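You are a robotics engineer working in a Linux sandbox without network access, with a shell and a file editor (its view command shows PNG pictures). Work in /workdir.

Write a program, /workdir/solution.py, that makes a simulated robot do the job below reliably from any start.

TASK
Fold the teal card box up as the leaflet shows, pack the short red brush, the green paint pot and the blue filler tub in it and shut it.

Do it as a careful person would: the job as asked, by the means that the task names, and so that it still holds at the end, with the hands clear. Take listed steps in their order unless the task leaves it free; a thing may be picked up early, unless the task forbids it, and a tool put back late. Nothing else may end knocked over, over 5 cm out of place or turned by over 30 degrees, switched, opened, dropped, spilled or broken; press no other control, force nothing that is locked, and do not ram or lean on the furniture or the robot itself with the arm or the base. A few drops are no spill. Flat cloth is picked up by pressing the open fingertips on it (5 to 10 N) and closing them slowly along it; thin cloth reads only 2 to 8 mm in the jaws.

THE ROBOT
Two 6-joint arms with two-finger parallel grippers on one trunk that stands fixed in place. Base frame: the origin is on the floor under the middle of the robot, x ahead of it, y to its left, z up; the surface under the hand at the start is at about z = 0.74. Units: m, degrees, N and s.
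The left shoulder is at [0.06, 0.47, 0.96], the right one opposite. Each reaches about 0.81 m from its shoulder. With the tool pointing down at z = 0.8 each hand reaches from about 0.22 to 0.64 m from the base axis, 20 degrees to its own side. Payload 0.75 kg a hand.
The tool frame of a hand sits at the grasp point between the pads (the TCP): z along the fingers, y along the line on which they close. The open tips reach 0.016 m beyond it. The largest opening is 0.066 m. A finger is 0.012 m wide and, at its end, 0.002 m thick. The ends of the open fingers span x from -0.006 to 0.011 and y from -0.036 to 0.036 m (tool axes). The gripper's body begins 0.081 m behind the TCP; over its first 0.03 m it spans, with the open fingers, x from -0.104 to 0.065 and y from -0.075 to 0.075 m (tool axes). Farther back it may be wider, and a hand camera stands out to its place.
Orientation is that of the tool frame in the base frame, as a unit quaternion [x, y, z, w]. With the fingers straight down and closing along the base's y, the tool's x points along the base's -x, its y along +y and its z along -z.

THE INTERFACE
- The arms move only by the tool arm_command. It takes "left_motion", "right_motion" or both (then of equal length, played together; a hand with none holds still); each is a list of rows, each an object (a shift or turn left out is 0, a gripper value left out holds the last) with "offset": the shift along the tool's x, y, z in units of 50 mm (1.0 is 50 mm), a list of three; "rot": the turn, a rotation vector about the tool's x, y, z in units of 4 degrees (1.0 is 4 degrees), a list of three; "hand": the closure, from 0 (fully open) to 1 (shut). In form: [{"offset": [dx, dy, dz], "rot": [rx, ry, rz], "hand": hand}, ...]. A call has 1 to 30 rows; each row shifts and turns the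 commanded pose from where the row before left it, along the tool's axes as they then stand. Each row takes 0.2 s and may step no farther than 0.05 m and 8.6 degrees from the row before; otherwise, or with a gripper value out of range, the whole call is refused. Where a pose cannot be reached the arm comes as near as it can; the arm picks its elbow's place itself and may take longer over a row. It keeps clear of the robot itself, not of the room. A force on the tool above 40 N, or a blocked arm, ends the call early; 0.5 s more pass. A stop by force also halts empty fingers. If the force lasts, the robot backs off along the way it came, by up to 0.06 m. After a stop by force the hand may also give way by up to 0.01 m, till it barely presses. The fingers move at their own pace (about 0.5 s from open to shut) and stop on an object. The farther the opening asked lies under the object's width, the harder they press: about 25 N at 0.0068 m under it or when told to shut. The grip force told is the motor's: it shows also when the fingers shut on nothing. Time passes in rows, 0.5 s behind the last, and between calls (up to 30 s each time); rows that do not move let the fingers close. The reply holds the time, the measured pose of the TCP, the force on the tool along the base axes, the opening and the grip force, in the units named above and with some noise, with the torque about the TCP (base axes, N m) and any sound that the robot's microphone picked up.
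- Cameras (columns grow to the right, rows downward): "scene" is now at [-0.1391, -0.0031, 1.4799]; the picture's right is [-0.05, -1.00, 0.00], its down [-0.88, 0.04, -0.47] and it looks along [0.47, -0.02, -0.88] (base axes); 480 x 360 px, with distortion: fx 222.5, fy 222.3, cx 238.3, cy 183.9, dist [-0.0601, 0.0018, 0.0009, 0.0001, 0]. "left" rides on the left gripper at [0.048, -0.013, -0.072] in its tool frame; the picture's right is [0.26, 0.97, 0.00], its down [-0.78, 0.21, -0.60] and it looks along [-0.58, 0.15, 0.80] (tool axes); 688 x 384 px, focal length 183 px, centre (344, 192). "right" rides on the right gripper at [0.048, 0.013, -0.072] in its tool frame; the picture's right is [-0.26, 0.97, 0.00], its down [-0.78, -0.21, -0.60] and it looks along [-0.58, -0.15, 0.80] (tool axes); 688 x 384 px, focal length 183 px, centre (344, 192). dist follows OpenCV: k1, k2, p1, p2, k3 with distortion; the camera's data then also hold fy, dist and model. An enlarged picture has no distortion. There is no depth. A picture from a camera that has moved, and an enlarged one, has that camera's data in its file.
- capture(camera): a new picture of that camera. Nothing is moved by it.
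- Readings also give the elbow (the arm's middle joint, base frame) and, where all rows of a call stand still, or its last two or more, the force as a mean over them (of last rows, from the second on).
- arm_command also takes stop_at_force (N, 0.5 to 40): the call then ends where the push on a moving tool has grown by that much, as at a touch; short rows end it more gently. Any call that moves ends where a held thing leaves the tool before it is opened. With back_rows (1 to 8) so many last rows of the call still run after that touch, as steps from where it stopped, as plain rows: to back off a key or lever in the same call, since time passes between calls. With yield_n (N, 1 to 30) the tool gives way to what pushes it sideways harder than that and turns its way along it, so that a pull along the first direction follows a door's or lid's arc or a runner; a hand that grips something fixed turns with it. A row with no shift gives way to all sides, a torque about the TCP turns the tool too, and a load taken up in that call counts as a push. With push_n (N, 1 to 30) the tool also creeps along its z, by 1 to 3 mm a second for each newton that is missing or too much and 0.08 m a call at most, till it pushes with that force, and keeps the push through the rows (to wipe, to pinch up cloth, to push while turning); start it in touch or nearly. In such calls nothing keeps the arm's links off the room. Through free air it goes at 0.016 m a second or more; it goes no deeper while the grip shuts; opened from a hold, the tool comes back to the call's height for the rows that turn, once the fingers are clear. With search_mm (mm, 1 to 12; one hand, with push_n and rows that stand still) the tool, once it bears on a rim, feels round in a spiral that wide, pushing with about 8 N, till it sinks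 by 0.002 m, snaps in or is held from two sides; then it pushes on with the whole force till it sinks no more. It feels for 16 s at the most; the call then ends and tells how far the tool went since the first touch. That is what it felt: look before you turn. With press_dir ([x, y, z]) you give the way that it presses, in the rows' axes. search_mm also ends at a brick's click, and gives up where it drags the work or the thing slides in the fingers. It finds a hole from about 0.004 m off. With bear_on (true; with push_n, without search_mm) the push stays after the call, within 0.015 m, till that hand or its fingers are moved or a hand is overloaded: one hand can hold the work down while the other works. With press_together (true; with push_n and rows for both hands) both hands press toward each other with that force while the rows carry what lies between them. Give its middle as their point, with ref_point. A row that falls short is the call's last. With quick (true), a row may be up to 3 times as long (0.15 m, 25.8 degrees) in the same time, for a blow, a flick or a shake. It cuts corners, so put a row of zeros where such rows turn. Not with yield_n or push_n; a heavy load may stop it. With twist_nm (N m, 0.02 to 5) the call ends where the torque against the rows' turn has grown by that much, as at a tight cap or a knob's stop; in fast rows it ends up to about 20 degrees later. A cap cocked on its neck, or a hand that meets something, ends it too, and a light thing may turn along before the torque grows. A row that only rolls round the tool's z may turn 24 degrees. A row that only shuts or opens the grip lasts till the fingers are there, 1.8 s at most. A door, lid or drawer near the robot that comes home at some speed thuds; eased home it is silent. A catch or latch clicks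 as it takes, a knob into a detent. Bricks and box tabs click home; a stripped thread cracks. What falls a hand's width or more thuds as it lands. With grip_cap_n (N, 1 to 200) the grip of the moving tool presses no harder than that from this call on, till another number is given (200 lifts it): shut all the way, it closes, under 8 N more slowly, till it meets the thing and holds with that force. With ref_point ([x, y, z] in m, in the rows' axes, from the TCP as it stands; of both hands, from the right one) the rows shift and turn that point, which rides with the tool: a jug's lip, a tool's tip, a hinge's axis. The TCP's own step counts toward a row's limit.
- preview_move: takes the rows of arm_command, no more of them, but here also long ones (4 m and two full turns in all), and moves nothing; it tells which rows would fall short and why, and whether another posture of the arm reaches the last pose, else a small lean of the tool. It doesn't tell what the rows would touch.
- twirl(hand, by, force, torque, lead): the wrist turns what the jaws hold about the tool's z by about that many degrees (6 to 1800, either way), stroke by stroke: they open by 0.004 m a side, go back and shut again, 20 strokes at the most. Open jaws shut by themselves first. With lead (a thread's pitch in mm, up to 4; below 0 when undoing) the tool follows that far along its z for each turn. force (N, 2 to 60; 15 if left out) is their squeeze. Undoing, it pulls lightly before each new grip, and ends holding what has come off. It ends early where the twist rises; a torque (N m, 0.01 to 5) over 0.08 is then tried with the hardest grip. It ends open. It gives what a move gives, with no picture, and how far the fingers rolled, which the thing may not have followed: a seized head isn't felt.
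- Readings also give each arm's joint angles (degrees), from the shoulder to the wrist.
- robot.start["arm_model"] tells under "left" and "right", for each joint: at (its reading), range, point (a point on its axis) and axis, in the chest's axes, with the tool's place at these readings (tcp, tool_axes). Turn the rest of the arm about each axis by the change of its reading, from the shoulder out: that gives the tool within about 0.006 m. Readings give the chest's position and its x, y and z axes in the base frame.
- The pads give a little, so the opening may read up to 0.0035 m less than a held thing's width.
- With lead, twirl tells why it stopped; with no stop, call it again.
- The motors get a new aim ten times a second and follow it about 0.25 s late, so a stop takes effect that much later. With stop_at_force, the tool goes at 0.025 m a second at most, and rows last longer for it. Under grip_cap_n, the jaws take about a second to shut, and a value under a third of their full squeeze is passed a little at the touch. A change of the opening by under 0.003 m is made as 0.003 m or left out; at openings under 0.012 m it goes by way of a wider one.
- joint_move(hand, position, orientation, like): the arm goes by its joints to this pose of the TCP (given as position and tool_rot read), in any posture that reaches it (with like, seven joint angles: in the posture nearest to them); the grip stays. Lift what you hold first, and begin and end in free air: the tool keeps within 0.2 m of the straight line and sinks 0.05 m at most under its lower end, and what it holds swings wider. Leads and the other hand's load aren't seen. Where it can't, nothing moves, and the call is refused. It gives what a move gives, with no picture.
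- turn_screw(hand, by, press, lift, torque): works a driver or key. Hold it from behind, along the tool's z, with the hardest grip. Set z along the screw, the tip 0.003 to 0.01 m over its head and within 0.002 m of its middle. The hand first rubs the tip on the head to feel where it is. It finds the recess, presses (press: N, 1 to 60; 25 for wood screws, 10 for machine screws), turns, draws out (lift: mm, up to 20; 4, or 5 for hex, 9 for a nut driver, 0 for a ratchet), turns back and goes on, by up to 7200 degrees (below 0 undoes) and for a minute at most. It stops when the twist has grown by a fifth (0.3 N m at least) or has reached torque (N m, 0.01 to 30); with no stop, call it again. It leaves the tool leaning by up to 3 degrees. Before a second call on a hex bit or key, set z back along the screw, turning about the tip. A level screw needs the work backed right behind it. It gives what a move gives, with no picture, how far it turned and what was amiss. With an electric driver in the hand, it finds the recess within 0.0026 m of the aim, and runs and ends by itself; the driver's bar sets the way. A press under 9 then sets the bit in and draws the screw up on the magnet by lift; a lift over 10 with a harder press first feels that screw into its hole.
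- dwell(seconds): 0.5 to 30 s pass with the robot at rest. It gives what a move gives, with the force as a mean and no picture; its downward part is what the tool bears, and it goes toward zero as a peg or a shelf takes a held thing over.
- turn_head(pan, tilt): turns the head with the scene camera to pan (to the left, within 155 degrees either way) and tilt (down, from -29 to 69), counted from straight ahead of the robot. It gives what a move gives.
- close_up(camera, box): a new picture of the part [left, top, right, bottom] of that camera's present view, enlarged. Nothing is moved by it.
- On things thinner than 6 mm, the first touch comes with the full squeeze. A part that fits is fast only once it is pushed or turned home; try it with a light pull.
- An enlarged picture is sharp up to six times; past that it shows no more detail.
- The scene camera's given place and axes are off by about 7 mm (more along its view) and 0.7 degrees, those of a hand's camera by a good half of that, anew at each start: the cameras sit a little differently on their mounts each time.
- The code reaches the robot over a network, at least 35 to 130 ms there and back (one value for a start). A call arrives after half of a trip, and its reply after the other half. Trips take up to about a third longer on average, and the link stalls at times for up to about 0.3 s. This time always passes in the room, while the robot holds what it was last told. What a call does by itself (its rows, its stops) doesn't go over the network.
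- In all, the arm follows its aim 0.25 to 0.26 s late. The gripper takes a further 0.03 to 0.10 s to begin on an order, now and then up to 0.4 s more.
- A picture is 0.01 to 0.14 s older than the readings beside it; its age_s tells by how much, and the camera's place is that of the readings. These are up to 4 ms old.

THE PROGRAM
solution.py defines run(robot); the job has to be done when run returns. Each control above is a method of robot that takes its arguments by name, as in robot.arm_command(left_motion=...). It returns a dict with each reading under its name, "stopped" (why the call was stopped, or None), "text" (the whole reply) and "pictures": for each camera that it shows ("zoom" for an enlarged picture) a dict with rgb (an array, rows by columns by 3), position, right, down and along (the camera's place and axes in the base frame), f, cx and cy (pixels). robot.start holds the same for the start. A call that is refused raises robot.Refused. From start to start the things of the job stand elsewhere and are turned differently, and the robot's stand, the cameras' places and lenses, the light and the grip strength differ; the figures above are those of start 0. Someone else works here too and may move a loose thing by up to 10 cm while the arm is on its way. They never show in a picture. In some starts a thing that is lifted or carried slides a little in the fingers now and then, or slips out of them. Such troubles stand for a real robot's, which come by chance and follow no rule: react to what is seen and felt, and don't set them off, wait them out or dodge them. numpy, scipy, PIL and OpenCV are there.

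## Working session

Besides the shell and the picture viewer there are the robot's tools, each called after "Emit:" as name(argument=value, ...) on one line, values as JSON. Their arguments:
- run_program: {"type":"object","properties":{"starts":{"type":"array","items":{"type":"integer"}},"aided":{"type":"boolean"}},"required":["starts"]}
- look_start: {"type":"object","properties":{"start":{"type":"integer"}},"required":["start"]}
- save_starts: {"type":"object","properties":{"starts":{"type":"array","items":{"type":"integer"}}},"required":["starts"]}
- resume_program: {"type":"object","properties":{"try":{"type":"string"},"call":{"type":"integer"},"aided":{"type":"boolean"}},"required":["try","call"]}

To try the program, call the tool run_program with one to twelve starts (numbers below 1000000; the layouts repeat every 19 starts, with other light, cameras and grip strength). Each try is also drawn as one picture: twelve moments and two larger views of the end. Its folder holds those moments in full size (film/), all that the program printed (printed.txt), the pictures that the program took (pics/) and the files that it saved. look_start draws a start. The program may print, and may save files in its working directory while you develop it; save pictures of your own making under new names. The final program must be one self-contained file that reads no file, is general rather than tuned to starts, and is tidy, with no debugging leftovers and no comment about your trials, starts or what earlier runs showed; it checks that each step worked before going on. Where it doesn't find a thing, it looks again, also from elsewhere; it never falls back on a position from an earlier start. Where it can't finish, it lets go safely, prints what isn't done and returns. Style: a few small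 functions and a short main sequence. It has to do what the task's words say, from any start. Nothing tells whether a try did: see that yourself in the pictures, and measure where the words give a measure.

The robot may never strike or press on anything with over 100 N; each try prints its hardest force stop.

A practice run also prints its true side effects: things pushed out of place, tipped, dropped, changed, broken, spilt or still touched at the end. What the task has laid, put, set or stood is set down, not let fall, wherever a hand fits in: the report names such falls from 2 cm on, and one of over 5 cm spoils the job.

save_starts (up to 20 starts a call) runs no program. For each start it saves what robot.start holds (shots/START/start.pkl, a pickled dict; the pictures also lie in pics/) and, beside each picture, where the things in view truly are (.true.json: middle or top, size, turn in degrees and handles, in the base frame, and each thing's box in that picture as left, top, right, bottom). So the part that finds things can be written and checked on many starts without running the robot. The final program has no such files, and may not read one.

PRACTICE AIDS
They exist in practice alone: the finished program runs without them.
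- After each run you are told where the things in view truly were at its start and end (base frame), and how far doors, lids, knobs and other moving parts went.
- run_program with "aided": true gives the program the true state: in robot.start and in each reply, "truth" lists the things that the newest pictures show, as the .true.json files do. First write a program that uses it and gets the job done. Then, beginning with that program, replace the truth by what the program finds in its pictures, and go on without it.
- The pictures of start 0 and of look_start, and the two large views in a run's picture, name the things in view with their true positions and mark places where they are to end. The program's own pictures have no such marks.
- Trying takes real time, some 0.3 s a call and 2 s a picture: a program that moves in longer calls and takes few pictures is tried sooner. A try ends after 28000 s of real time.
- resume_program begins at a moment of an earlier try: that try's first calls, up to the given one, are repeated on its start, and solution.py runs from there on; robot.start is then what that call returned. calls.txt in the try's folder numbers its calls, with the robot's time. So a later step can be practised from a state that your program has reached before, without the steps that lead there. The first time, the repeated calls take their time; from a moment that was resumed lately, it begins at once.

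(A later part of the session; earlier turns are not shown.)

```bash
cd /workdir && cat src/c_vis.py src/d_arm.py
```

```text
# ---------------------------------------------------------------- pictures

def tint(rgb):
    teal = rgb[..., 1:].mean(-1) - rgb[..., 0]
    return teal / (teal + 2 * rgb[..., 0] + 20)


class Picture:
    def __init__(self, data, correction=np.eye(4)):
        axes = orthonormal(np.array([data['right'], data['down'], data['along']]).T)
        self.T = pose(np.array(data['position']) * 1000, axes) @ correction
        self.f = np.array([data['f'], data.get('fy', data['f'])])
        self.c = np.array([data['cx'], data['cy']]) - 0.5
        self.k = data.get('dist', [0, 0])
        self.rgb = cv2.GaussianBlur(data['rgb'].astype(np.float32), (0, 0), 0.8)
        self.teal = self.rgb[..., 1:].mean(-1) - self.rgb[..., 0]
        self.tint = tint(self.rgb)

    def pixel(self, P, T=None):
        P = apply(inv(self.T if T is None else T), P)
        x = P[..., :2] / np.maximum(P[..., 2:], 1)
        r = np.minimum((x ** 2).sum(-1, keepdims=True), 3)
        return x * (1 + self.k[0] * r + self.k[1] * r * r) * self.f + self.c

    def inside(self, p, margin=4):
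        h, w = self.teal.shape
        return (p[..., 0] > margin) & (p[..., 0] < w - 1 - margin) & (p[..., 1] > margin) & (p[..., 1] < h - 1 - margin)

    def across(self, edges, T=None):
        """Pixels of edge points, and the unit steps in the picture that lead off the card."""
        P, off, along = edges
        p = self.pixel(P, T)
        t = unit(self.pixel(P + along, T) - p + 1e-9)
        n = np.stack([-t[:, 1], t[:, 0]], 1)
        return p, n * np.sign(((self.pixel(P + off, T) - p) * n).sum(1))[:, None]


def sample(image, p):
    return map_coordinates(image, [p[..., 1], p[..., 0]], order=1, mode='nearest')


def teal_ends(pic, T, edges, reach):
    """For each edge point, the place within reach (pixels) where the teal ends most sharply."""
    p, n = pic.across(edges, T)
    s = np.arange(-reach - 2, reach + 2.1, 0.5)
    path = p[:, None] + s[:, None] * n[:, None]
    teal, hue = sample(pic.teal, path), sample(pic.tint, path)
    drop = (teal[:, :-4] - teal[:, 4:]) * (hue[:, :-4] > 0.16)
    i, k = np.arange(len(p)), drop.argmax(1).clip(1, len(s) - 6)
    a, b, c = drop[i, k - 1], drop[i, k], drop[i, k + 1]
    off = s[k + 2] + 0.25 * (a - c) / np.minimum(a - 2 * b + c, -1e-6)
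    ok = pic.inside(p) & (apply(inv(T), edges[0])[:, 2] > 30) & (abs(off) < reach + 0.5)
    ok &= (b > 8) & (hue[i, k] - hue[i, k + 4] > 0.08)
    if reach > 5:
        ok &= sample(pic.tint, p + (off + 5)[:, None] * n) < 0.1
    return ok, p + off[:, None] * n, n


def fit_edges(pic, camera, count, edges, reaches):
    """The numbers x for which camera(x) sees the edges where the picture has them, their information, and the hits."""
    x = np.zeros(count)
    for reach in reaches:
        ok, found, n = teal_ends(pic, camera(x), edges, reach)
        if ok.sum() < 25:
            return None

        def miss(x):
            return ((pic.pixel(edges[0, ok], camera(x)) - found[ok]) * n[ok]).sum(1)
        for _ in range(4):
            r = miss(x)
            J = np.stack([(miss(x + e * 0.01) - r) / 0.01 for e in np.eye(count)], 1)
            w = 1 / (1 + (r / (reach / 5 + 0.1)) ** 2)
            information = J.T @ (J * w[:, None])
            x = x - np.linalg.solve(information + np.eye(count) * reach * 0.01, J.T @ (w * r))
    return x, information, abs(r) < 1


def locate_camera(pic, T, blank, reaches):
    """The camera's pose and its information matrix from a view of the flat blank, starting at a guess T."""
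    edges = blank.edges(T[:3, 3])
    edges = edges[:, ~blank.covers(T[:3, 3], edges[0] + 3 * edges[1] - 2 * Z, '') | (abs(apply(inv(blank.T), edges[0])[:, 1] - 81) < 3)]
    fit = fit_edges(pic, lambda x: T @ nudge(x), 6, edges, reaches)
    return (T @ nudge(fit[0]), fit[1], fit[2].sum()) if fit and fit[2].mean() > 0.75 else None


def plan(pic, centre, half, height=0, step=3):
    """A picture laid onto a level plane: the points of a square grid, and their colours."""
    ticks = np.arange(-(half // step), half // step + 1) * step
    points = np.stack(np.broadcast_arrays(centre[0] + ticks[:, None], centre[1] + ticks, TABLE + height), -1)
    return points, cv2.remap(pic.rgb, pic.pixel(points).astype(np.float32), None, cv2.INTER_LINEAR)


def bare(rgb):
    """Where the light wood of the table shows."""
    light = 3 * rgb[..., 1] - 2 * rgb[..., 2]
    return (light > 0.7 * np.percentile(light[rgb[..., 1] > 0], 85)) & (tint(rgb) < 0.1)


def card_or_table(rgb):
    """1 for card, -1 for table, and next to nothing for what may hide either."""
    return np.clip((tint(rgb) - 0.1) / 0.1, -0.1, 1) - 0.9 * bare(rgb).astype(np.float32)


def fill(shape, polygons):
    mask = np.zeros(shape, np.float32)
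    for polygon in polygons:
        cv2.fillPoly(mask, [np.round(polygon * 16).astype(np.int32)], 1, shift=4)
    return mask


def search_box(pic, box, reach, turns):
    """The pose within reach and turns of the expected one at which the box's silhouette covers the most card."""
    step, half, eye, expected = 4, 380, pic.T[:3, 3], box.T
    points, rgb = plan(pic, expected[:3, 3], half + reach, 0, step)
    evidence, middle, best = card_or_table(rgb), points[half // step:-(half // step), half // step:-(half // step)], None
    for degrees in turns:
        box.T = expected @ pose(R=turn(Z, degrees))
        shadows = [eye + (P - eye) * (TABLE - eye[2]) / (P[:, 2:] - eye[2]) for P in box.outlines(eye)]
        template = fill((2 * half // step + 1,) * 2, [(P - expected[:3, 3] + half)[:, 1::-1] / step for P in shadows])
        scores = cv2.matchTemplate(evidence, template, cv2.TM_CCORR) / template.sum()
        if best is None or scores.max() > best[0]:
            best = scores.max(), pose(middle.reshape(-1, 3)[scores.argmax()], box.T[:3, :3])
    box.T = expected
    return best[1]


def refine_box(pic, box, guess):
    """How many edge points agree with the picture, and at which pose near a guess they do."""
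    def moved(x):
        return guess @ nudge([x[0], x[1], 0, 0, 0, x[2]])
    expected, box.T = box.T, guess
    edges, box.T = box.edges(pic.T[:3, 3]), expected
    fit = fit_edges(pic, lambda x: guess @ inv(moved(x)) @ pic.T, 3, edges, (7, 5, 3, 2, 2))
    return (fit[2].sum(), moved(fit[0])) if fit else (0, guess)


def locate_box(pic, box, reach, swing):
    """Put the box where the picture shows it, within a reach and swing of where it was; False if it doesn't show."""
    coarse = search_box(pic, box, reach, range(-swing, swing + 1, 3))
    near, *far = (refine_box(pic, box, guess) for guess in [box.T] + [coarse @ pose(v * Y) for v in (0, -6, 6)])
    hits, T = max([near] + [fit for fit in far if 0.95 * fit[0] > near[0]], key=lambda fit: fit[0])
    if hits >= 60:
        box.T = T
    return hits >= 60


def measure(pic, box, name, angles, margin=15):
    """Set a crease to the angle at which silhouette and cut edges fit best, if that beats the expected one by a margin."""
    eye, evidence = pic.T[:3, 3], card_or_table(pic.rgb)
    lines = np.clip(cv2.morphologyEx(pic.tint, cv2.MORPH_BLACKHAT, np.ones((7, 7))) / 0.15 - 0.25, -0.25, 1)
    scale = (pic.f[0] / np.linalg.norm(box.T[:3, 3] - eye)) ** 2
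    angles, scores = [box.angle[name], *angles], []
    for box.angle[name] in angles:
        P, off, _ = box.edges(eye, family(name), cut=True)
        facing = np.clip((unit(eye - P) * off).sum(1), 0, 1)
        covered = (evidence * fill(evidence.shape, [pic.pixel(P) for P in box.outlines(eye)])).sum() / scale
        scores.append(covered + 16 * facing @ sample(lines, pic.pixel(P)))
    scores[0] += margin
    box.angle[name] = angles[np.argmax(scores)]


def table_edges(pic):
    """How near to the robot and how far to its left the table is seen to reach."""
    points, rgb = plan(pic, (400, 280), 220)
    x, y, wood = points[:, 0, 0], points[0, :, 1], bare(rgb) | (tint(rgb) > 0.2)
    near = x[np.argmax(wood[:, y < 260].mean(1) > 0.5)] + 8
    return near, y[wood[(x > near) & (x < near + 200)].mean(0) > 0.4].max() - 5


# ---------------------------------------------------------------- the things to pack

class Thing:
    """One of the things to pack: its size, the colour that marks it and its place in the box."""

    def __init__(self, name, length, width, height, place, colour):
        self.name, self.length, self.width, self.height, self.place, self.colour = name, length, width, height, place, colour
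        self.long, self.T, self.set_down = length > width, None, False

    def hold(self, nod):
        """The pose of the fingertips that hold it, in its own frame."""
        return pose((12 if self.long else 16) * Z, turn(-Y, nod)) @ DOWN @ pose(8 * Z)

    def spine(self, T):
        """Points whose circles of the thing's width make up its outline."""
        return apply(T, np.outer(np.linspace(-0.5, 0.5, 7) * (self.length - self.width), X))[:, :2]

    def find(self, pic, around, half):
        """Where in a square the thing stands, judged by its coloured lid or handle; None if that isn't seen."""
        step, long = 1.5, self.long
        points, rgb = plan(pic, around, half, self.height - 5, step)
        member = np.clip(self.colour(*np.moveaxis(np.log(rgb + 8), -1, 0)), 0, 1)
        _, labels, stats, _ = cv2.connectedComponentsWithStats(
            cv2.morphologyEx((member > 0.5).astype(np.uint8), cv2.MORPH_OPEN, np.ones((5, 5))))
        wanted, found = np.array([19, 60] if long else [self.width] * 2), []
        for label in 1 + np.flatnonzero(stats[1:, cv2.CC_STAT_AREA] * step ** 2 > 500):
            P = points[labels == label]
            spread, axes = np.linalg.eigh(np.cov(P[:, :2].T))
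            misfit = abs(np.log(np.sqrt(spread * (12 if long else 16)) / wanted)).max()
            found.append((misfit - member[labels == label].mean() / 3, P.mean(0), heading(axes[:, 1]) * long))
        if not found or min(f[0] for f in found) > 0.15:
            return None
        _, middle, yaw = min(found, key=lambda f: f[0])
        if not long:
            return on_table(*middle[:2])
        ways = [on_table(*middle[:2], yaw + flip) for flip in (0, 180)]
        return max(ways, key=lambda T: self.bristles(pic, T)) @ pose(30 * X)

    def bristles(self, pic, T):
        """How much a strip beyond the handle's end differs from what lies on both its sides."""
        strips = [pic.pixel(apply(T, [(x, y, self.height / 2) for x in range(34, 80, 3)])) for y in (0, -24, 24)]
        middle, *sides = (np.stack([sample(pic.rgb[..., c], p) for c in range(3)]) for p in strips)
        return np.min([abs(middle - side).sum(0) for side in sides], 0).sum()


def things():
    return [Thing('red brush', 119, 24, 17, (0, -42), lambda r, g, b: (r - np.maximum(g, b)) / 0.4 - 2 * abs(g - b)),
            Thing('blue tub', 50, 50, 28, (36, 16), lambda r, g, b: np.minimum(b - g - 0.12, g - r) / 0.25),
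            Thing('green pot', 42, 42, 34, (-36, 16),
                  lambda r, g, b: np.min([g - r - 0.04, 0.52 - (g - r), 2 * (g - b) + 0.1], 0) / 0.2)]


# ---------------------------------------------------------------- arms

TIP = pose((2.5, 0, 16))
DOWN = aim((0, 0, 0), -Z, Y)
JOINTS = [0, 1, 3, 4, 5, 6]
STIFFNESS = np.array([1.35, 4.7, 3.5, 0.55, 2.1, 0.4])


class Step:
    """A pose of the fingertips, the opening, the force exerted at a point of the hand, and a twist (N mm)."""

    def __init__(self, T, gap=None, force=(0, 0, 0), at=(0, 0, 0), twist=(0, 0, 0)):
        self.T, self.gap = T, gap
        self.force, self.at, self.twist = np.array([force, at, twist], float)


class Arm:
    """An arm with a model of its soft joints and of how far their readings are off."""

    def __init__(self, robot, name):
        self.robot, self.name, self.side = robot, name, 1 if name == 'left' else -1
        model, chest = robot.start['arm_model'][name], np.array(robot.start['chest position'])
        self.at, self.range = np.array(model['at'])[JOINTS], np.array(model['range'])[JOINTS]
        self.points, self.axes = (np.array(model['point'])[JOINTS] + chest) * 1000, unit(np.array(model['axis'])[JOINTS])
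        self.home = pose((model['tcp'] + chest) * 1000, orthonormal(np.array(model['tool_axes']).T)) @ TIP
        self.error, self.lead, self.views, self.clicks = np.zeros(12), np.zeros(6), [], 0
        self.read(robot.start)
        self.aimed = self.q
        self.lose_command()
        self.mount, self.mount_found = inv(self.told) @ Picture(robot.start['pictures'][name]).T, False

    def chain(self, q):
        T, points, axes = np.eye(4), [], []
        for point, axis, angle in zip(self.points, self.axes, q - self.at):
            points.append(apply(T, point))
            axes.append(T[:3, :3] @ axis)
            T = T @ about(point, axis, angle)
        return T @ self.home, np.array(points), np.array(axes)

    def solve(self, T, q):
        for _ in range(40):
            F, points, axes = self.chain(q)
            e = difference(F, T) * [1, 1, 1, 3, 3, 3]
            if np.linalg.norm(e) < 0.02:
                break
            J = np.vstack([np.cross(axes, F[:3, 3] - points).T * np.pi / 180, 3 * axes.T])
            step = np.linalg.solve(J.T @ J + 1e-3 * np.eye(6), J.T @ e)
            q = np.clip(q + step / max(1, abs(step).max() / 20), *self.range.T)
        return q, np.linalg.norm(e)

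    def base(self, error):
        return about(np.array([350.0, 0, TABLE]), np.r_[error[9:11], 0], 1) @ pose(error[6:9])

    def true_pose(self, q, error=None):
        error = self.error if error is None else error
        return self.base(error) @ self.chain(q + error[:6])[0]

    def joints_for(self, T, q):
        q, miss = self.solve(inv(self.base(self.error)) @ T, q + self.error[:6])
        if miss > 1:
            raise Trouble(f'the {self.name} hand cannot reach {T[:3, 3].round()}')
        return q - self.error[:6]

    def posture(self, T):
        """Joints for a pose, with the elbow up and the wrist bent down."""
        swing = -self.side * heading(T[:3, 3] - 216 * T[:3, 2] - self.points[0])
        roll = (swing + self.side * (heading(T[:3, 1]) - 90) + 180) % 360 - 180
        return self.joints_for(T, np.array([swing, 15, 85, 0, 75, roll]))

    def overreach(self, T):
        """How much farther from the shoulder than is good a pose puts the wrist."""
        return max(0, np.linalg.norm(T[:3, 3] - 216 * T[:3, 2] - self.points[1]) - 580)

    def read(self, reply):
        def get(key):
            return np.array(reply[f'{self.name}_{key}'])
        self.told = pose(get('position') * 1000, Rotation.from_quat(get('tool_rot')).as_matrix()) @ TIP
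        self.q = self.solve(self.told, get('joint angles')[JOINTS])[0]
        self.gap, self.grip = get('finger_gap') * 1000, get('grip_force')
        self.clicks += str(reply.get('heard')).count('click')

    def lose_command(self):
        """Estimate the commanded pose, which a stop leaves unknown."""
        self.command, self.adrift = self.chain(self.q - 0.85 * self.slack(self.q)[0])[0], True

    @property
    def T(self):
        return self.true_pose(self.q)

    @property
    def goal(self):
        return self.true_pose(self.aimed)

    def slack(self, q):
        """How far each joint sags under the arm's weight, and how far it trails for friction."""
        F, p, axes = self.chain(q)
        hand = F[:3, 3] - 130 * F[:3, 2]

        def lever(j, point):
            return np.cross(point - p[j], -Z) @ axes[j] / 100
        shoulder = 0.8 * lever(1, (p[1] + p[2]) / 2) + 0.8 * lever(1, (p[2] + p[4]) / 2) + lever(1, hand)
        sag = np.array([0, 0.07 + 0.137 * shoulder, 0.4, 0.6 * lever(3, hand), 0.06 + 0.43 * lever(4, hand), 0])
        return sag, np.array([0.33, 0.2 + 0.06 * abs(shoulder), 0.48, 0.25, 0.2, 0.35])

    def command_for(self, step):
        """The pose to ask for, so that the soft joints come to the step's pose and exert its force."""
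        q = self.joints_for(step.T, self.aimed)
        self.lead, self.aimed = np.clip(self.lead + (q - self.aimed) * 12, -1, 1), q
        sag, play = self.slack(q)
        F, points, axes = self.chain(q)
        torque = (np.cross(axes, apply(F, step.at) - points) @ step.force + axes @ step.twist) / 1000
        return self.chain(np.clip(q - sag + play * self.lead + torque / STIFFNESS, *self.range.T))[0]

    def rows_to(self, command, gap, count):
        start, rows = self.command @ inv(TIP), []
        poses = [between(start, command @ inv(TIP), i / count) for i in range(count + 1)]
        for A, B in zip(poses, poses[1:]):
            shift = inv(A) @ B
            rows.append({'offset': list(shift[:3, 3] / 50), 'rot': list(rotvec(shift[:3, :3]) / 4)})
            if gap is not None:
                rows[-1]['hand'] = float(np.clip(1 - gap / 66, 0, 1))
        self.command = command
        return rows

    def follow(self, steps):
        play({self: steps})

    def go(self, *poses, gap=None, step=25):
        poses = [self.goal, *poses]
        self.follow([Step(T, gap) for A, B in zip(poses, poses[1:]) for T in line(A, B, step)])

    def route(self, T, gap=None, height=75):
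        """Up to a height over the table, across by the joints, and down to the pose."""
        def lifted(P):
            return raised(P, max(0, TABLE + height - P[2, 3]))
        up, over = lifted(self.goal), lifted(T)
        start, end = self.joints_for(up, self.aimed), self.posture(over)
        count = int(max(abs(end - start).max() / 7, distance(up, over) / 35)) + 2
        across = [lifted(self.true_pose(q)) for q in np.linspace(start, end, count)[1:]]
        return [Step(P) for P in line(self.goal, up, 20)] + [Step(P, gap) for P in across + line(over, T, 20)]

    def travel(self, T, gap=None, height=75):
        self.follow(self.route(T, gap, height))

    def way_out(self):
        """Stop pressing, open a little, and back out along the fingers."""
        return [Step(self.goal, max(self.gap, 30))] * 3 + [Step(self.goal @ pose(-h * Z)) for h in (4, 12, 25, 45)]

    def withdraw(self):
        self.follow(self.way_out())

    def jump(self, T):
        """Go to a pose by the joints, after which the commanded pose is known again."""
        q = self.posture(T)
        tcp = self.chain(q)[0] @ inv(TIP)
        self.read(self.robot.joint_move(hand=self.name, position=list(tcp[:3, 3] / 1000), like=list(np.insert(q, 2, 0)),
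                                        orientation=list(Rotation.from_matrix(tcp[:3, :3]).as_quat())))
        self.aimed, self.command, self.adrift = q, tcp @ TIP, False

    def picture(self):
        pic = Picture(self.robot.capture(camera=self.name)['pictures'][self.name])
        pic.T = self.T @ self.mount
        return pic

    def find_mount(self):
        """Correct the hand camera's place by the corners of the fingertips, seen against the card."""
        pic = Picture(self.robot.close_up(camera=self.name, box=[244, 110, 444, 222])['pictures']['zoom'])
        dark = np.all([image < share * np.median(image[:, 280:400]) for image, share in ((pic.teal, 0.55), (pic.rgb[..., 1], 0.85))], 0)
        labels = cv2.connectedComponents(cv2.morphologyEx(dark.astype(np.uint8), cv2.MORPH_OPEN, np.ones((3, 3))))[1]
        corners, found = np.array([[x, y * self.gap / 2, 0] for y in (-1, 1) for x in (5, -5)]), []
        for sign in -1, 1:
            column, row = pic.pixel(np.array([0, sign * (self.gap / 2 + 2), -14]), self.mount).astype(int).clip(30)
            patch = labels[row - 30:row + 30, column - 30:column + 30]
            if not patch.any():
                return
            points = np.argwhere(labels == np.bincount(patch[patch > 0]).argmax())[:, ::-1]
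            for across, down in ((1, -0.7), (1, 0.28)) if sign != self.side else ((0.5, -0.8), (1, -0.15)):
                reach = points @ unit([-sign * across, down])
                found.append(points[reach > reach.max() - 0.7].mean(0))
        fit = least_squares(lambda x: (pic.pixel(corners, pose(x) @ self.mount) - found).ravel(), np.zeros(3), loss='soft_l1')
        print(self.name, 'mount', fit.x.round(1), fit.fun.round(1))  #dev
        if abs(fit.fun).max() < 7 and np.linalg.norm(fit.x) < 14:
            self.mount, self.mount_found = pose(fit.x) @ self.mount, True

    def calibrate(self, blank):
        """Learn where the hand truly is from its camera's view of the flat blank."""
        pic = self.picture()
        fit = locate_camera(pic, pic.T, blank, (30, 20, 12, 8, 5, 3, 2, 2))
        if fit:
            spread = np.linalg.inv(fit[1]) * 6 + np.diag([0.4, 0.4, 0.4, 0.15, 0.15, 0.15]) ** 2
            self.views.append((self.q, fit[0], np.linalg.cholesky(np.linalg.inv(spread)).T))
            before = difference(self.T, fit[0] @ inv(self.mount))  #dev
            self.refit()
            print(self.name, 'view', fit[2], before.round(1), difference(self.T, fit[0] @ inv(self.mount)).round(1))  #dev
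        else: print(self.name, 'view FAILED')  #dev

    def refit(self):
        prior = np.array([1.5, 1, 1, 2.5, 2.5, 2.5, 10, 10, 10, 0.5, 0.5, 1])

        def miss(error):
            out = [error / prior]
            for q, camera, weight in self.views:
                D = inv(self.true_pose(q, error) @ self.mount) @ camera
                out.append(weight @ np.r_[D[:3, 3], rotvec(D[:3, :3])])
            return np.concatenate(out)
        self.error = least_squares(miss, self.error, loss='soft_l1', f_scale=2).x


def play(paths):
    """Take one arm or both through their steps, in time with each other."""
    arms, before, length = list(paths), [arm.aimed for arm in paths], max(map(len, paths.values()), default=0)
    try:
        todo = [[(arm.command_for(step), step.gap) for arm, step in zip(arms, steps)]
                for steps in zip(*(path + path[-1:] * (length - len(path)) for path in paths.values()))]
    except Trouble:
        for arm, q in zip(arms, before):
            arm.aimed = q
        raise
    while todo:
        rows, done = [], []
        for i, targets in enumerate(todo):
            count = max(len(line(arm.command @ inv(TIP), T @ inv(TIP), 48, 8.4)) for arm, (T, _) in zip(arms, targets))
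            if rows and len(rows) + count > 30:
                break
            rows += zip(*(arm.rows_to(T, gap, count) for arm, (T, gap) in zip(arms, targets)))
            done += [i + 1] * count
        reply = arms[0].robot.arm_command(**{f'{arm.name}_motion': list(part) for arm, part in zip(arms, zip(*rows))})
        stop = reply['stopped'] or 'out of reach' * ('out of reach' in reply['text'])
        for arm in arms:
            arm.read(reply)
            if stop:
                arm.lose_command()
        if stop and 'left the tool' not in stop:
            for arm in arms:
                arm.aimed = arm.q
            raise Trouble(f'a move fell short: {stop}')
        todo = todo[done[int(stop.split()[3]) - 1] - 1 if stop else done[-1]:]
```

```bash
cd /workdir && cat src/e_look.py src/f_ops.py
```

```text
# ---------------------------------------------------------------- the workplace

class Workplace:
    """The two arms, and what the cameras have shown of the table, the box and the things."""

    def __init__(self, robot):
        self.robot, self.L, self.R = robot, Arm(robot, 'left'), Arm(robot, 'right')
        self.box, self.things, self.correction = Box(on_table(400, -100)), things(), np.eye(4)
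        self.wide = self.near = self.left = None

    def clear_hands(self):
        rest = {arm: pose((300, arm.side * 420, TABLE + 190)) @ DOWN for arm in (self.L, self.R)}
        away = [arm for arm in rest if distance(arm.goal, rest[arm]) > 30]
        play({arm: arm.way_out() for arm in away if arm.goal[2, 3] < TABLE + 45 or self.box.angle['lid'] > 20})
        play({arm: arm.route(rest[arm], height=120) for arm in away})
        if self.L.adrift or self.R.adrift:
            for arm in rest:
                arm.jump(rest[arm])

    def ensure(self, what, act, done, tries=5):
        """Do a step, take the hands away and check it; try again if it didn't come off."""
        for _ in range(tries):
            try:
                act()
            except (Trouble, self.robot.Refused) as trouble:
                print(f'{what}: {trouble}')
            self.clear_hands()
            if done():
                return
        raise Trouble(what)

    def view(self, points, margin):
        """An enlarged picture of the part of the scene that holds the points."""
        p = self.wide.pixel(points)
        middle, half = (p.max(0) + p.min(0)) / 2, max((np.ptp(p, axis=0) + 2 * margin) / [8, 6]) * np.array([4, 3])
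        corners = np.clip([middle - half, middle + half], 0, self.wide.teal.shape[::-1])
        reply = self.robot.close_up(camera='scene', box=[int(c) for c in corners.ravel()])
        return Picture(reply['pictures']['zoom'], self.correction)

    def survey(self):
        for pan, tilt in (0, 58), (-25, 58), (25, 58), (0, 42):
            self.robot.turn_head(pan=pan, tilt=tilt)
            self.wide = Picture(self.robot.capture(camera='scene')['pictures']['scene'], self.correction)
            if locate_box(self.wide, self.box, 300, 180):
                return
        raise Trouble('finding the box')

    def look(self, reach=120):
        """See where the box is now, within a reach of where it should be."""
        for margin in 12, 40, 12:
            before, pic = self.box.T, self.view(np.vstack(self.box.outlines(self.wide.T[:3, 3])), margin)
            if locate_box(pic, self.box, reach, reach // 4) and distance(before, self.box.T) < 40:
                self.seen(before)  #dev
                return pic
        raise Trouble('seeing the box')

    def inspect(self, *names):
        """Find the box with the hands clear and measure some creases; returns the first one's angle."""
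        try:
            pic = self.look()
        except Trouble:
            self.survey()
            pic = self.look()
        for name in names:
            measure(pic, self.box, name, range(-51 if 'ear' in name.split() else 0, 130, 3))
        locate_box(pic, self.box, 12, 3)
        for name in names:
            measure(pic, self.box, name, self.box.angle[name] + np.arange(-6, 7), 0)
        self.measured(names)  #dev
        return self.box.angle[names[0]]

    def find(self, *wanted):
        """Look for things with the head's camera and, if need be, with the left hand's from several places."""
        pic = self.view([(self.near + x, y, TABLE) for x in (0, 400) for y in (-130, self.left)], 8)
        for thing in wanted:
            T = thing.find(pic, (self.near + 100, 170), 300)
            for y in 300, 150, 0:
                if T is None:
                    self.L.travel(pose((self.near + 80, y, TABLE + 200)) @ DOWN, 66, height=200)
                    T = thing.find(self.L.picture(), (self.near + 100, 170), 300)
            self.clear_hands()
            if T is None:
                raise Trouble(f'finding the {thing.name}')
            thing.T = T
            self.found(thing)  #dev

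    def get_bearings(self):
        """Find the box and the table's edges, and level the head's camera by the flat blank."""
        self.clear_hands()
        self.survey()
        pic = self.look()
        fit = locate_camera(pic, pic.T, self.box, (5, 3, 2, 2))
        if fit:
            self.correction = inv(pic.T) @ fit[0]
            self.wide.T = self.wide.T @ self.correction
        self.near, self.left = table_edges(self.wide)
        print('correction', difference(np.eye(4), self.correction), 'edges', self.near, self.left)  #dev

    def calibrate(self, views):
        """Hold each hand over the flat blank in several postures."""
        for arm in self.R, self.L:
            for u, v, z, lean, nod, yaw in views:
                T = pose(apply(self.box.T, (u, arm.side * v, z)), turn((-arm.side * lean, -nod, 0), 1) @ turn(Z, yaw)) @ DOWN
                while arm.overreach(T):
                    T = pose(10 * unit(arm.points[1] - T[:3, 3]) * [1, 1, 0]) @ T
                arm.travel(T, 66, height=90)
                self.look()
                if not arm.mount_found:
                    arm.find_mount()
                arm.calibrate(self.box)
            print(arm.name, 'error', arm.error)  #dev
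            self.clear_hands()


# ---------------------------------------------------------------- hand movements

class Fork:
    """Poses of an open hand astride a crease, given by one fingertip in the crease's frame."""

    def __init__(self, box, name, camera, along=0, tilt=0, finger=1):
        self.box, self.name, self.along, self.tilt, self.finger = box, name, along, tilt, finger
        self.outer = np.sign(self.frame[:3, 1] @ camera)

    @property
    def frame(self):
        return self.box.crease(self.name) @ pose(self.along * Y)

    def at(self, x, z, lean, gap, fx=0, fz=0):
        tip = np.array([0, self.finger * self.outer * gap / 2, 0])
        floor = (2 + (gap + 2) * (self.finger < 0)) * sin(lean) + 5 * sin(self.tilt) - 0.4
        hand = pose((x, 0, max(z, floor)), turn(Y, lean) @ turn(X, -self.outer * self.tilt)) @ aim(0, -Z, self.outer * X)
        return Step(self.frame @ hand @ pose(-tip), gap, self.frame[:3, :3] @ (fx, 0, fz), tip)

    def on_edge(self, length, angle, lean, gap, inward=0, along=0, overlap=0):
        """The fingertip at the edge of a panel bent by an angle, or past the edge by an overlap."""
        R = turn(-Y, angle)
        x, _, z = R @ (length, 0, -CARD / 2) - turn(-Y, max(angle, 90 - lean)) @ X * overlap
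        fx, _, fz = R @ (-inward, 0, along)
        return self.at(x, z, lean, gap, fx, fz)

    def angle_of(self, arm):
        x, _, z = apply(inv(self.frame) @ arm.T, (0, self.finger * self.outer * arm.gap / 2, 0))
        return heading((x, z)) + np.degrees(CARD / 2 / np.hypot(x, z))


class Holder:
    """A hand that keeps the box on the table."""

    def __init__(self, arm, T, force):
        self.arm, self.T, self.force = arm, T, force

    def step(self, share=1):
        return Step(self.T, None, -share * self.force * Z)

    def against(self, arm, steps):
        """Hold against the other hand's sideways push while it takes its steps."""
        def counter(step):
            push = -0.7 * step.force * [1, 1, 0]
            lever = (apply(step.T, step.at) - self.T[:3, 3]) * [1, 1, 0]
            return Step(self.T, None, push - self.force * Z, twist=np.cross(lever, push))
        play({arm: steps, self.arm: [counter(step) for step in steps]})


class Hands(Workplace):
    """The movements that the job is made of."""

    def hover(self, arm, T, gap):
        """Come over a pose given in the box's frame, and see that the box hasn't been moved meanwhile."""
        before = self.box.T
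        arm.travel(before @ raised(T, 62 - T[2, 3]), gap)
        self.look()
        if distance(before, self.box.T) > 15:
            raise Trouble('the box has been moved')
        return self.box.T @ T

    def pin(self, arm, u, v, tilt, force=22, gap=58, swing=0):
        """Press the box down with two fingertips."""
        hand = aim((0, 0, CARD + 5 * sin(tilt)), (0, -arm.side * sin(tilt), -cos(tilt)), arm.side * X)
        T = self.hover(arm, pose((u, v, 0), turn(Z, swing)) @ hand, gap)
        holder, above = Holder(arm, T, force), raised(T, 15)
        arm.follow([Step(P) for P in line(arm.goal, above, 15) + line(above, T, 5)]
                   + [holder.step(share) for share in np.linspace(0, 1, 5)])
        self.rep('pinned', arm, '-')  #dev
        return holder

    def haul(self, holders, to):
        """Drag the flat blank along by the fingertips that pin it."""
        paths = {}
        for holder in holders:
            poses = [P @ inv(self.box.T) @ holder.T for P in line(self.box.T, to, 10, 2)]
            pull = 0.45 * holder.force * unit(poses[-1][:3, 3] - holder.T[:3, 3])
            holder.T = poses[-1]
            paths[holder.arm] = [Step(T, None, pull - holder.force * Z) for T in poses + poses[-1:] * 2] + [holder.step()] * 2
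        play(paths)
        self.box.T = to
        self.look()
        self.rep('hauled', holders[-1].arm, '-')  #dev

    def fetch(self, to):
        """Drag the blank to a station: the right hand brings it near, and it takes both to turn it."""
        (x, y), yaw, holders = self.box.T[:2, 3], heading(self.box.T[:3, 0]), []
        if abs(y - to[1, 3]) > 30 or not self.box.is_at(to, 80, 3):
            holders.append(self.pin(self.R, 30, -150, 10, 12, 50, -yaw))
            nearer = on_table(min(x, to[0, 3]) - 8, np.clip(y, to[1, 3] - 60, to[1, 3] + 60), yaw)
            if distance(self.box.T, nearer) > 20:
                self.haul(holders, nearer)
        holders.append(self.pin(self.L, 0, 10, 33, 12, 58, -yaw))
        for _ in range(4):
            if not self.box.is_at(to, 7, 2 if len(holders) > 1 else 4):
                self.haul(holders, to)

    def grip_wall(self, arm, name, camera, inset=0, radius=26, along=0, tilt=0):
        x, _, z = turn(-Y, self.box.angle[name]) @ (radius, 0, inset)
        T = self.hover(arm, inv(self.box.T) @ Fork(self.box, name, camera, along, tilt).at(x, z, 0, 0).T, 30)
        arm.follow([Step(P) for P in line(arm.goal, T, 10)] + [Step(T, 0)] * 3)
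        self.rep('gripped', arm, name)  #dev
        if arm.gap < 1 or arm.gap > 14:
            raise Trouble(f'the {name} is not between the fingers')
        return Holder(arm, T, 8)

    def grip_front(self):
        return self.grip_wall(self.L, 'front wall', -X, 3.3, 20)

    def slide(self, grip, to):
        """Move the box by the wall that is gripped."""
        T = to @ inv(self.box.T) @ grip.T
        grip.arm.follow([grip.step(0)] + [Step(P) for P in line(grip.T, T, 12, 3)] + [Step(T)] * 2)
        grip.T, self.box.T = T, to

    def break_in(self, holder, arm, fork, push=15, top=36, lean=8, gap=62):
        """Lift a flat panel a little by friction: the fingertip pushes on its edge and carries it up."""
        length = extent(fork.name)
        clear, lift = length + 5, 250 / length
        arm.follow([fork.at(clear, z, lean, gap, 0, -down) for z, down in keyed((20, 0), (4, 4, 0), (1, 0, 1), (2, 0, 3))])
        holder.against(arm, [fork.at(x, 0, lean, gap, -inward, -down) for x, inward, down in
                             keyed((clear, 0, 3), (4, length, 5, 3), (4, length, push, 1))])
        self.rep('touch', arm, fork.name)  #dev
        holder.against(arm, [fork.on_edge(length, angle, lean, gap, push * inward, lift * along) for angle, inward, along in
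                             keyed((2, 1, 0.6), (5, 16, 1, 1), (4, top, 0.9, 0.6), (5, top, 0.9, 0.6))])
        self.rep('up', arm, fork.name)  #dev
        holder.against(arm, [fork.on_edge(r, top, lean, gap, push * inward) for r, inward in
                             keyed((length, 0.5), (2, length + 2, 0), (2, clear / cos(top) + 2, 0))])
        self.box.angle[fork.name] = 8
        self.look(20)
        self.rep('off', arm, fork.name)  #dev

    def sweep(self, holder, arm, fork, top, overlap, lean, hold):
        """Get a fingertip under a panel's edge, fold the panel over, and hold it there while the crease sets."""
        length = extent(fork.name)

        def behind(angle, along):
            return fork.on_edge(length, angle, lean, 24, 0, along, overlap)
        arm.go(fork.at(length + 7, 6, 8, 60).T, gap=60, step=8)
        holder.against(arm, [fork.at(x, 0, 8, 60, -inward, -down) for x, inward, down in
                             keyed((length + 7, 0, 1), (2, length + 6, 0, 2), (4, length - 3, 6, 1))])
        self.rep('under', arm, fork.name)  #dev
        holder.against(arm, [fork.on_edge(length, *key) for key in keyed(
            (12, 8, 60, 7, 2, 6), (4, 30, 8, 60, 4, 4, overlap), (4, 55, 10, 50, 2, 4, overlap),
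            (5, 85, 14, 36, 0, 4.5, overlap), (10, top - 4, lean, 24, 0, 6, overlap))])
        self.box.angle[fork.name] = aimed = top - 4
        self.look(20)
        self.rep(f'top {fork.angle_of(arm):.0f}/{top:.0f}', arm, fork.name)  #dev
        for _ in range(3):
            if abs(top - fork.angle_of(arm)) > 2:
                aimed += np.clip(top - fork.angle_of(arm), -8, 12)
                holder.against(arm, [behind(aimed, 6)] * 2)
                self.rep(f'top {fork.angle_of(arm):.0f}', arm, fork.name)  #dev
        self.robot.dwell(seconds=hold)
        holder.against(arm, [behind(*key) for key in keyed((top, 5), (7, 0.55 * top, 0))])
        arm.go(raised(arm.goal, 40))
        self.box.angle[fork.name] = 0.665 * (top - 11)

    def fold_ear(self, arm, name, radius, top=143):
        """Push an ear round its upright crease with one fingertip, low down so that its wall stays upright."""
        fork = Fork(self.box, PANELS[name][0], arm.side * Y, tilt=15)
        hinge = self.box.crease(name)[:3, 3] * [1, 1, 0] + (TABLE + 11) * Z
        inward, forward = -fork.frame[:3, 0], self.box.crease(name)[:3, 0]
        hand = fork.at(0, 0, 4, 0).T[:3, :3]
        finger = np.array([(a * (5 + 0.3 * s), b * fork.outer * (2 + 0.38 * s), -s)
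                           for a in (1, -1) for b in (0, 1) for s in (0, 28)]) @ hand.T

        def behind(angle, gap, clear, force):
            along, normal = forward * cos(angle) + inward * sin(angle), inward * cos(angle) - forward * sin(angle)
            tip = hinge + min(radius, radius + 0.47 * angle) * along - normal * ((finger @ normal).max() + CARD / 2 + clear)
            at = fork.outer * gap / 2 * Y
            return Step(pose(tip, hand) @ pose(-at), gap, force * normal, at)
        arm.travel(behind(-55, 62, 2, 0).T, 62)
        arm.follow([behind(*key) for key in keyed((-55, 62, 2, 0), (5, -10, 62, 0, 0.5), (6, 40, 44, 0, 1.2),
                                                  (6, 90, 30, 0, 1), (7, top, 24, 0, 1.5))])
        self.rep('top', arm, name, PANELS[name][0])  #dev
        self.robot.dwell(seconds=7)
        arm.follow([behind(*key) for key in keyed((top, 24, 0, 1), (7, 75, 24, 3, 0))])
        arm.go(raised(arm.goal, 45))
        self.box.angle[name] = 0.665 * (top - 11)

    def slip_under(self, grip, arm, fork, length, tipping):
        """Tip the box by the wall that is gripped, and put a fingertip under the edge that rises."""
        level, steps = self.box.T, [fork.at(x, 3, 40, 62) for x in np.linspace(length + 14, length - 8, 6)]
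        arm.travel(steps[0].T, 62)
        self.slide(grip, level @ tipping)
        self.rep('tipped', grip.arm, fork.name)  #dev
        arm.follow(steps)
        self.slide(grip, level)
        self.rep('under', arm, fork.name)  #dev

    def stand_up(self, holder, arm, fork, length, hold, top, rest):
        """Raise a wall by the far edge of the panels that hang on it, pushing lightly so that they stay straight."""
        rows, lift = int(length / 25) + 2, 250 / length
        holder.against(arm, [fork.on_edge(length, angle, lean, 62, *more) for angle, lean, *more in keyed(
            (700 / length, 40, 1, 0.5 * lift, 12), (rows, 25, 40, 0.7 * lift, lift, 12),
            (rows, 50, 40, 0, 0.7 * lift, 12), (rows + 3, top, 25, 0, lift, 24))])
        self.rep('stand', arm, fork.name)  #dev
        self.robot.dwell(seconds=hold)
        holder.against(arm, [fork.on_edge(length, angle, 25, 62, 0, along, overlap) for angle, along, overlap in
                             keyed((top, lift, 24), (rows, rest, 0, 10), (3, rest, 0, -12), (2, rest + 4, 0, -25))])
        self.box.angle[fork.name] = 42

    def roll_over(self, holder, arm):
        """Stand the front wall up and roll its inner wall over the ears, one finger leading and one backing the wall."""
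        fork, start = Fork(self.box, 'front wall', -X, finger=-1), self.box.angle['front wall']

        def behind(r, angle, gap, force):
            R = turn(-Y, angle)
            (x, _, z), (fx, _, fz) = R @ (r, 0, -CARD / 2 - 2), R @ Z * force
            return fork.at(x, z, 20, gap, fx, fz)

        def rolled(bend, lean, force):
            R = turn(-Y, 90 + bend)
            x, _, z = 45.3 * Z + turn(-Y, min(bend / 2, 70)) @ Z * 6.7 + R @ (36, 0, -CARD / 2 - 2 * max(cos(bend), 0))
            gap = (2 - x) / cos(lean) if bend >= 90 else 60 - bend * 0.2
            fx, _, fz = R @ Z * force
            return fork.at(x, z, lean, gap, fx * (bend < 90), fz)

        def closing(x, z, lean, down):
            return fork.at(x, z, lean, (1.6 - x) * cos(lean) - (47 - z) * sin(lean), 0, -down)

        def squeezing(lean, down):
            step = closing(-7, 6, lean, down)
            step.gap = 0
            return step
        arm.travel(fork.at(97 * cos(start) + 16, 97 * sin(start) - 9, 20, 30).T, 30, height=120)
        holder.against(arm, [behind(*key) for key in keyed((92, start - 4, 30, 0), (4, 88, start + 13, 40, 0.5), (7, 88, 90, 60, 2.5))])
        self.rep('upright', arm, *FRONT)  #dev
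        holder.against(arm, [rolled(*key) for key in keyed((0, 20, 4), (7, 45, 20, 6), (7, 90, 20, 5), (7, 135, 6, 5))[1:]])
        self.rep('roll 135', arm, *FRONT)  #dev
        holder.against(arm, [closing(*key) for key in keyed((-35, 17, 6, 5), (5, -29, 6, -11, 6), (2, -27, 6, -11, 6))[1:]])
        self.rep('low', arm, *FRONT)  #dev
        holder.against(arm, [closing(*key) for key in keyed((-27, 6, -11, 6), (4, -17, 6, -7, 4), (4, -7, 6, 2, 4))[1:]]
                       + [squeezing(2, 4)] * 3)
        self.rep('squeezed', arm, *FRONT)  #dev
        for lean, down in (-12, 12), (-16, 14), (-20, 16), (-20, 20):
            if arm.clicks < 2:
                arm.follow([squeezing(*key) for key in keyed((4, 4), (4, 4, down), (8, lean, down), (4, 0, 8))])
                self.rep(f'rocked {lean}', arm, *FRONT)  #dev
        self.box.angle.update({'front wall': 90, 'wall top': 80, 'inner wall': 100})

    def astride(self, arm, wall, lid, reach, u, down=0, squeeze=0):
        """One fingertip on the lid, u from its middle, and the other lower down beside the wing on that side."""
        out, tilt = -arm.side, (-4 if arm.side > 0 else np.interp(wall + lid, (90, 155), (50, 38)))
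        top = self.box.T @ pose((0, -86.5, CARD / 2), turn(X, 180 - wall)) @ pose(45 * Y, turn(X, -lid))
        slant, lean = turn(X, wall + lid + tilt - 180), turn(Y, out * 22)
        R = lean @ slant if arm.side > 0 else slant @ lean
        hand = pose((out * u, reach, CARD / 2 + 5 * abs(slant[1, 2])), R) @ aim(0, -Z, X) @ pose(out * 33 * Y)
        return Step(top @ hand, 66, top[:3, :3] @ (-out * squeeze, 0, -down), out * 33 * Y * np.sign(squeeze - 0.1))

    def press_lid(self, arms, *keys):
        """Take hands astride the lid through keys of its angle, their u, their push and their squeeze."""
        play({arm: [self.astride(arm, 90, lid, 100, *more) for lid, *more in keyed(*keys)] for arm in arms})
        self.box.angle.update({'back wall': 90, 'lid': keyed(*keys)[-1][0]})
        self.rep(f'lid {keys[-1]}', arms[-1], *LID)  #dev

    def swing_lid(self, holder):
        """Stand the back wall up by the lid, and bring the lid forward until its wings are just over the sides."""
        R, wall, lid = self.R, self.box.angle['back wall'] - 12, min(self.box.angle['lid'], 34)
        steps = [self.astride(R, *key) for key in keyed(
            (wall, lid, 190, 52, 0), (3, wall, lid, 150, 52, 0), (5, max(60, wall), lid, 145, 52, 0.5),
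            (6, 90, lid, 130, 52, 1.5), (7, 90, 34, 100, 52, 2.5))]
        R.travel(steps[0].T, 66, height=150)
        holder.against(R, steps)
        holder.arm.withdraw()
        self.box.angle.update({'back wall': 90, 'lid': 35})
        self.rep('swung', R, *LID)  #dev

    def tuck_wings(self):
        """Squeeze the wings together with both hands, and lower the lid until they are between the sides."""
        L, R = self.L, self.R
        L.go(pose((0, 90, 20)) @ L.goal)
        self.look(20)
        ready = self.astride(L, 90, 31, 100, 54).T
        L.travel(pose((0, 160, 60)) @ ready, 66, height=200)
        L.go(pose((0, -5, 60)) @ ready, ready)
        self.press_lid((L, R), (34, 53, 1, 0), (2, 35, 44, 1, 0), (8, 38, 18, 1, 11), (1, 38, 18, 1, 11))
        span = (apply(R.T, 33 * Y) - apply(L.T, -33 * Y)) @ self.box.T[:3, 0]
        print('span', span)  #dev
        if span > 163:
            raise Trouble('the wings have not gone in')
        self.box.angle.update({'far wing': 112, 'near wing': 112})
        self.look(30)
        self.press_lid((L, R), (38, 18, 1, 11), (6, 62, 18, 2, 9), (1, 62, 18, 2, 9), (4, 64, 36, 2, 0))
        L.go(pose((-10, 0, 70)) @ L.goal, pose((-10, 160, 90)) @ L.goal)
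        self.box.angle.update({'far wing': 88, 'near wing': 88})
        pic = self.look(40)
        for wing in 'far wing', 'near wing':
            measure(pic, self.box, wing, range(0, 76, 5), 400)
            if self.box.angle[wing] < 80:
                raise Trouble(f'the {wing} is outside')

    def tuck_flap(self):
        """Push the flap back with the left fingertips while the right hand presses the lid home."""
        def prongs(v, z, push=0):
            return Step(self.box.T @ aim((0, v, z), (0, -sin(40), -cos(40)), -X), 50, -push * self.box.T[:3, 1])
        L, R = self.L, self.R
        L.travel(prongs(135, 62).T, 50, height=110)
        self.press_lid([R], (self.box.angle['lid'], 36, 2), (3, 73, 36, 3))
        self.look(30)
        L.follow([prongs(*key) for key in keyed((125, 60, 0), (3, 92, 59, 0), (4, 78.5, 59, 1.5))])
        self.rep('prongs', L, *LID)  #dev
        self.snap('prongs', (0, 50, 50), 40)  #dev
        self.press_lid([R], (73, 36, 3), (4, 80, 36, 4))
        L.follow([prongs(*key) for key in keyed((78.5, 59), (2, 92, 63), (3, 140, 75))])
        self.press_lid([R], (80, 36, 4), (4, 90, 36, 4))
        self.robot.dwell(seconds=8)
        self.press_lid([R], (90, 36, 4), (3, 90, 38, 0), (4, 82, 42, 0))
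        R.go(pose((0, -60, 60)) @ R.goal)
        self.box.angle.update({'lid': 91, 'flap': 90})

    def grasp(self, thing, farthest):
        """A thing's pose, turned as the left hand best takes it, and how far that hand leans to keep its wrist near."""
        walls = apply(self.box.T, rim(PANELS['base'][3])[:, :3])[:, :2]
        near = [(other.spine(other.T), other.width / 2) for other in self.things if other is not thing] + [(walls, 5)]

        def cost(choice):
            T, nod = choice
            fingers = apply(T, [(0, 36, 0), (0, -36, 0)])[:, None, :2]
            room = min(np.linalg.norm(fingers - points, axis=-1).min() - radius for points, radius in near)
            return 5 * self.L.overreach(T @ thing.hold(nod)) - min(room, 22) + abs(heading(T[:3, 0])) / 20 + nod / 3
        yaws = [(heading(thing.T[:3, 0]) + 110) % 180 - 110] if thing.long else range(-100, 61, 20)
        nods = np.interp(max(thing.T[0, 3], farthest), (380, 480), (0, 20)), 28, 38
        return min([(on_table(*thing.T[:2, 3], yaw), nod) for yaw in yaws for nod in nods], key=cost)

    def reach_for(self, thing, farthest):
        """Bring the open left hand over a thing, following it if it has been moved."""
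        for _ in range(4):
            T, nod = self.grasp(thing, farthest)
            self.L.travel(raised(T @ thing.hold(nod), 50), 66)
            seen = thing.find(self.L.picture(), T[:2, 3], 170)
            print('hand sees', thing.name, None if seen is None else difference(thing.T, seen)[[0, 1, 5]], 'yaw', heading(T[:3, 0]), 'nod', nod)  #dev
            if seen is None:
                return T, nod
            swung, thing.T = (heading(seen[:3, 0]) - heading(T[:3, 0]) + 90) % 180 - 90, seen
            if distance(T, seen) < 15 and abs(swung * thing.long) < 15:
                return pose(seen[:3, 3], turn(Z, swung * thing.long) @ T[:3, :3]), nod
        raise Trouble(f'the {thing.name} does not stay put')

    def carry(self, thing, T, nod, to):
        """Pick a thing up, take it along just over what is in between, and set it down."""
        def holding():
            return thing.width - 8 < L.gap < thing.width + 3
        L, start, end, box = self.L, T @ thing.hold(nod), to @ thing.hold(nod), self.box.T
        into_box = to[2, 3] > TABLE + 1
        height = 51 if into_box else 42
        L.go(raised(start, 45), start, step=12)
        L.follow([Step(start, 0)] * 4)
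        self.rep('grip', L, '-')  #dev
        try:
            if holding():
                L.go(raised(start, height), raised(end, height), step=20)
            if holding() and into_box:
                self.look()
                L.go(raised(self.box.T @ inv(box) @ end, height))
        finally:
            if holding():
                spot = raised(L.goal, end[2, 3] - L.goal[2, 3])
                L.follow([Step(P) for P in line(L.goal, raised(spot, 8), 15) + line(raised(spot, 8), spot, 3)])
            thing.set_down = holding()
            self.rep('down', L, '-')  #dev
            L.follow([Step(L.goal, thing.width + 14)] * 3 + [Step(raised(L.goal, h)) for h in (5, 15, 35, 55)])


FRONT = ('front wall', 'wall top', 'inner wall', 'far front ear', 'near front ear', 'far side', 'near side')  #dev
LID = ('back wall', 'lid', 'flap', 'far wing', 'near wing')  #dev
```

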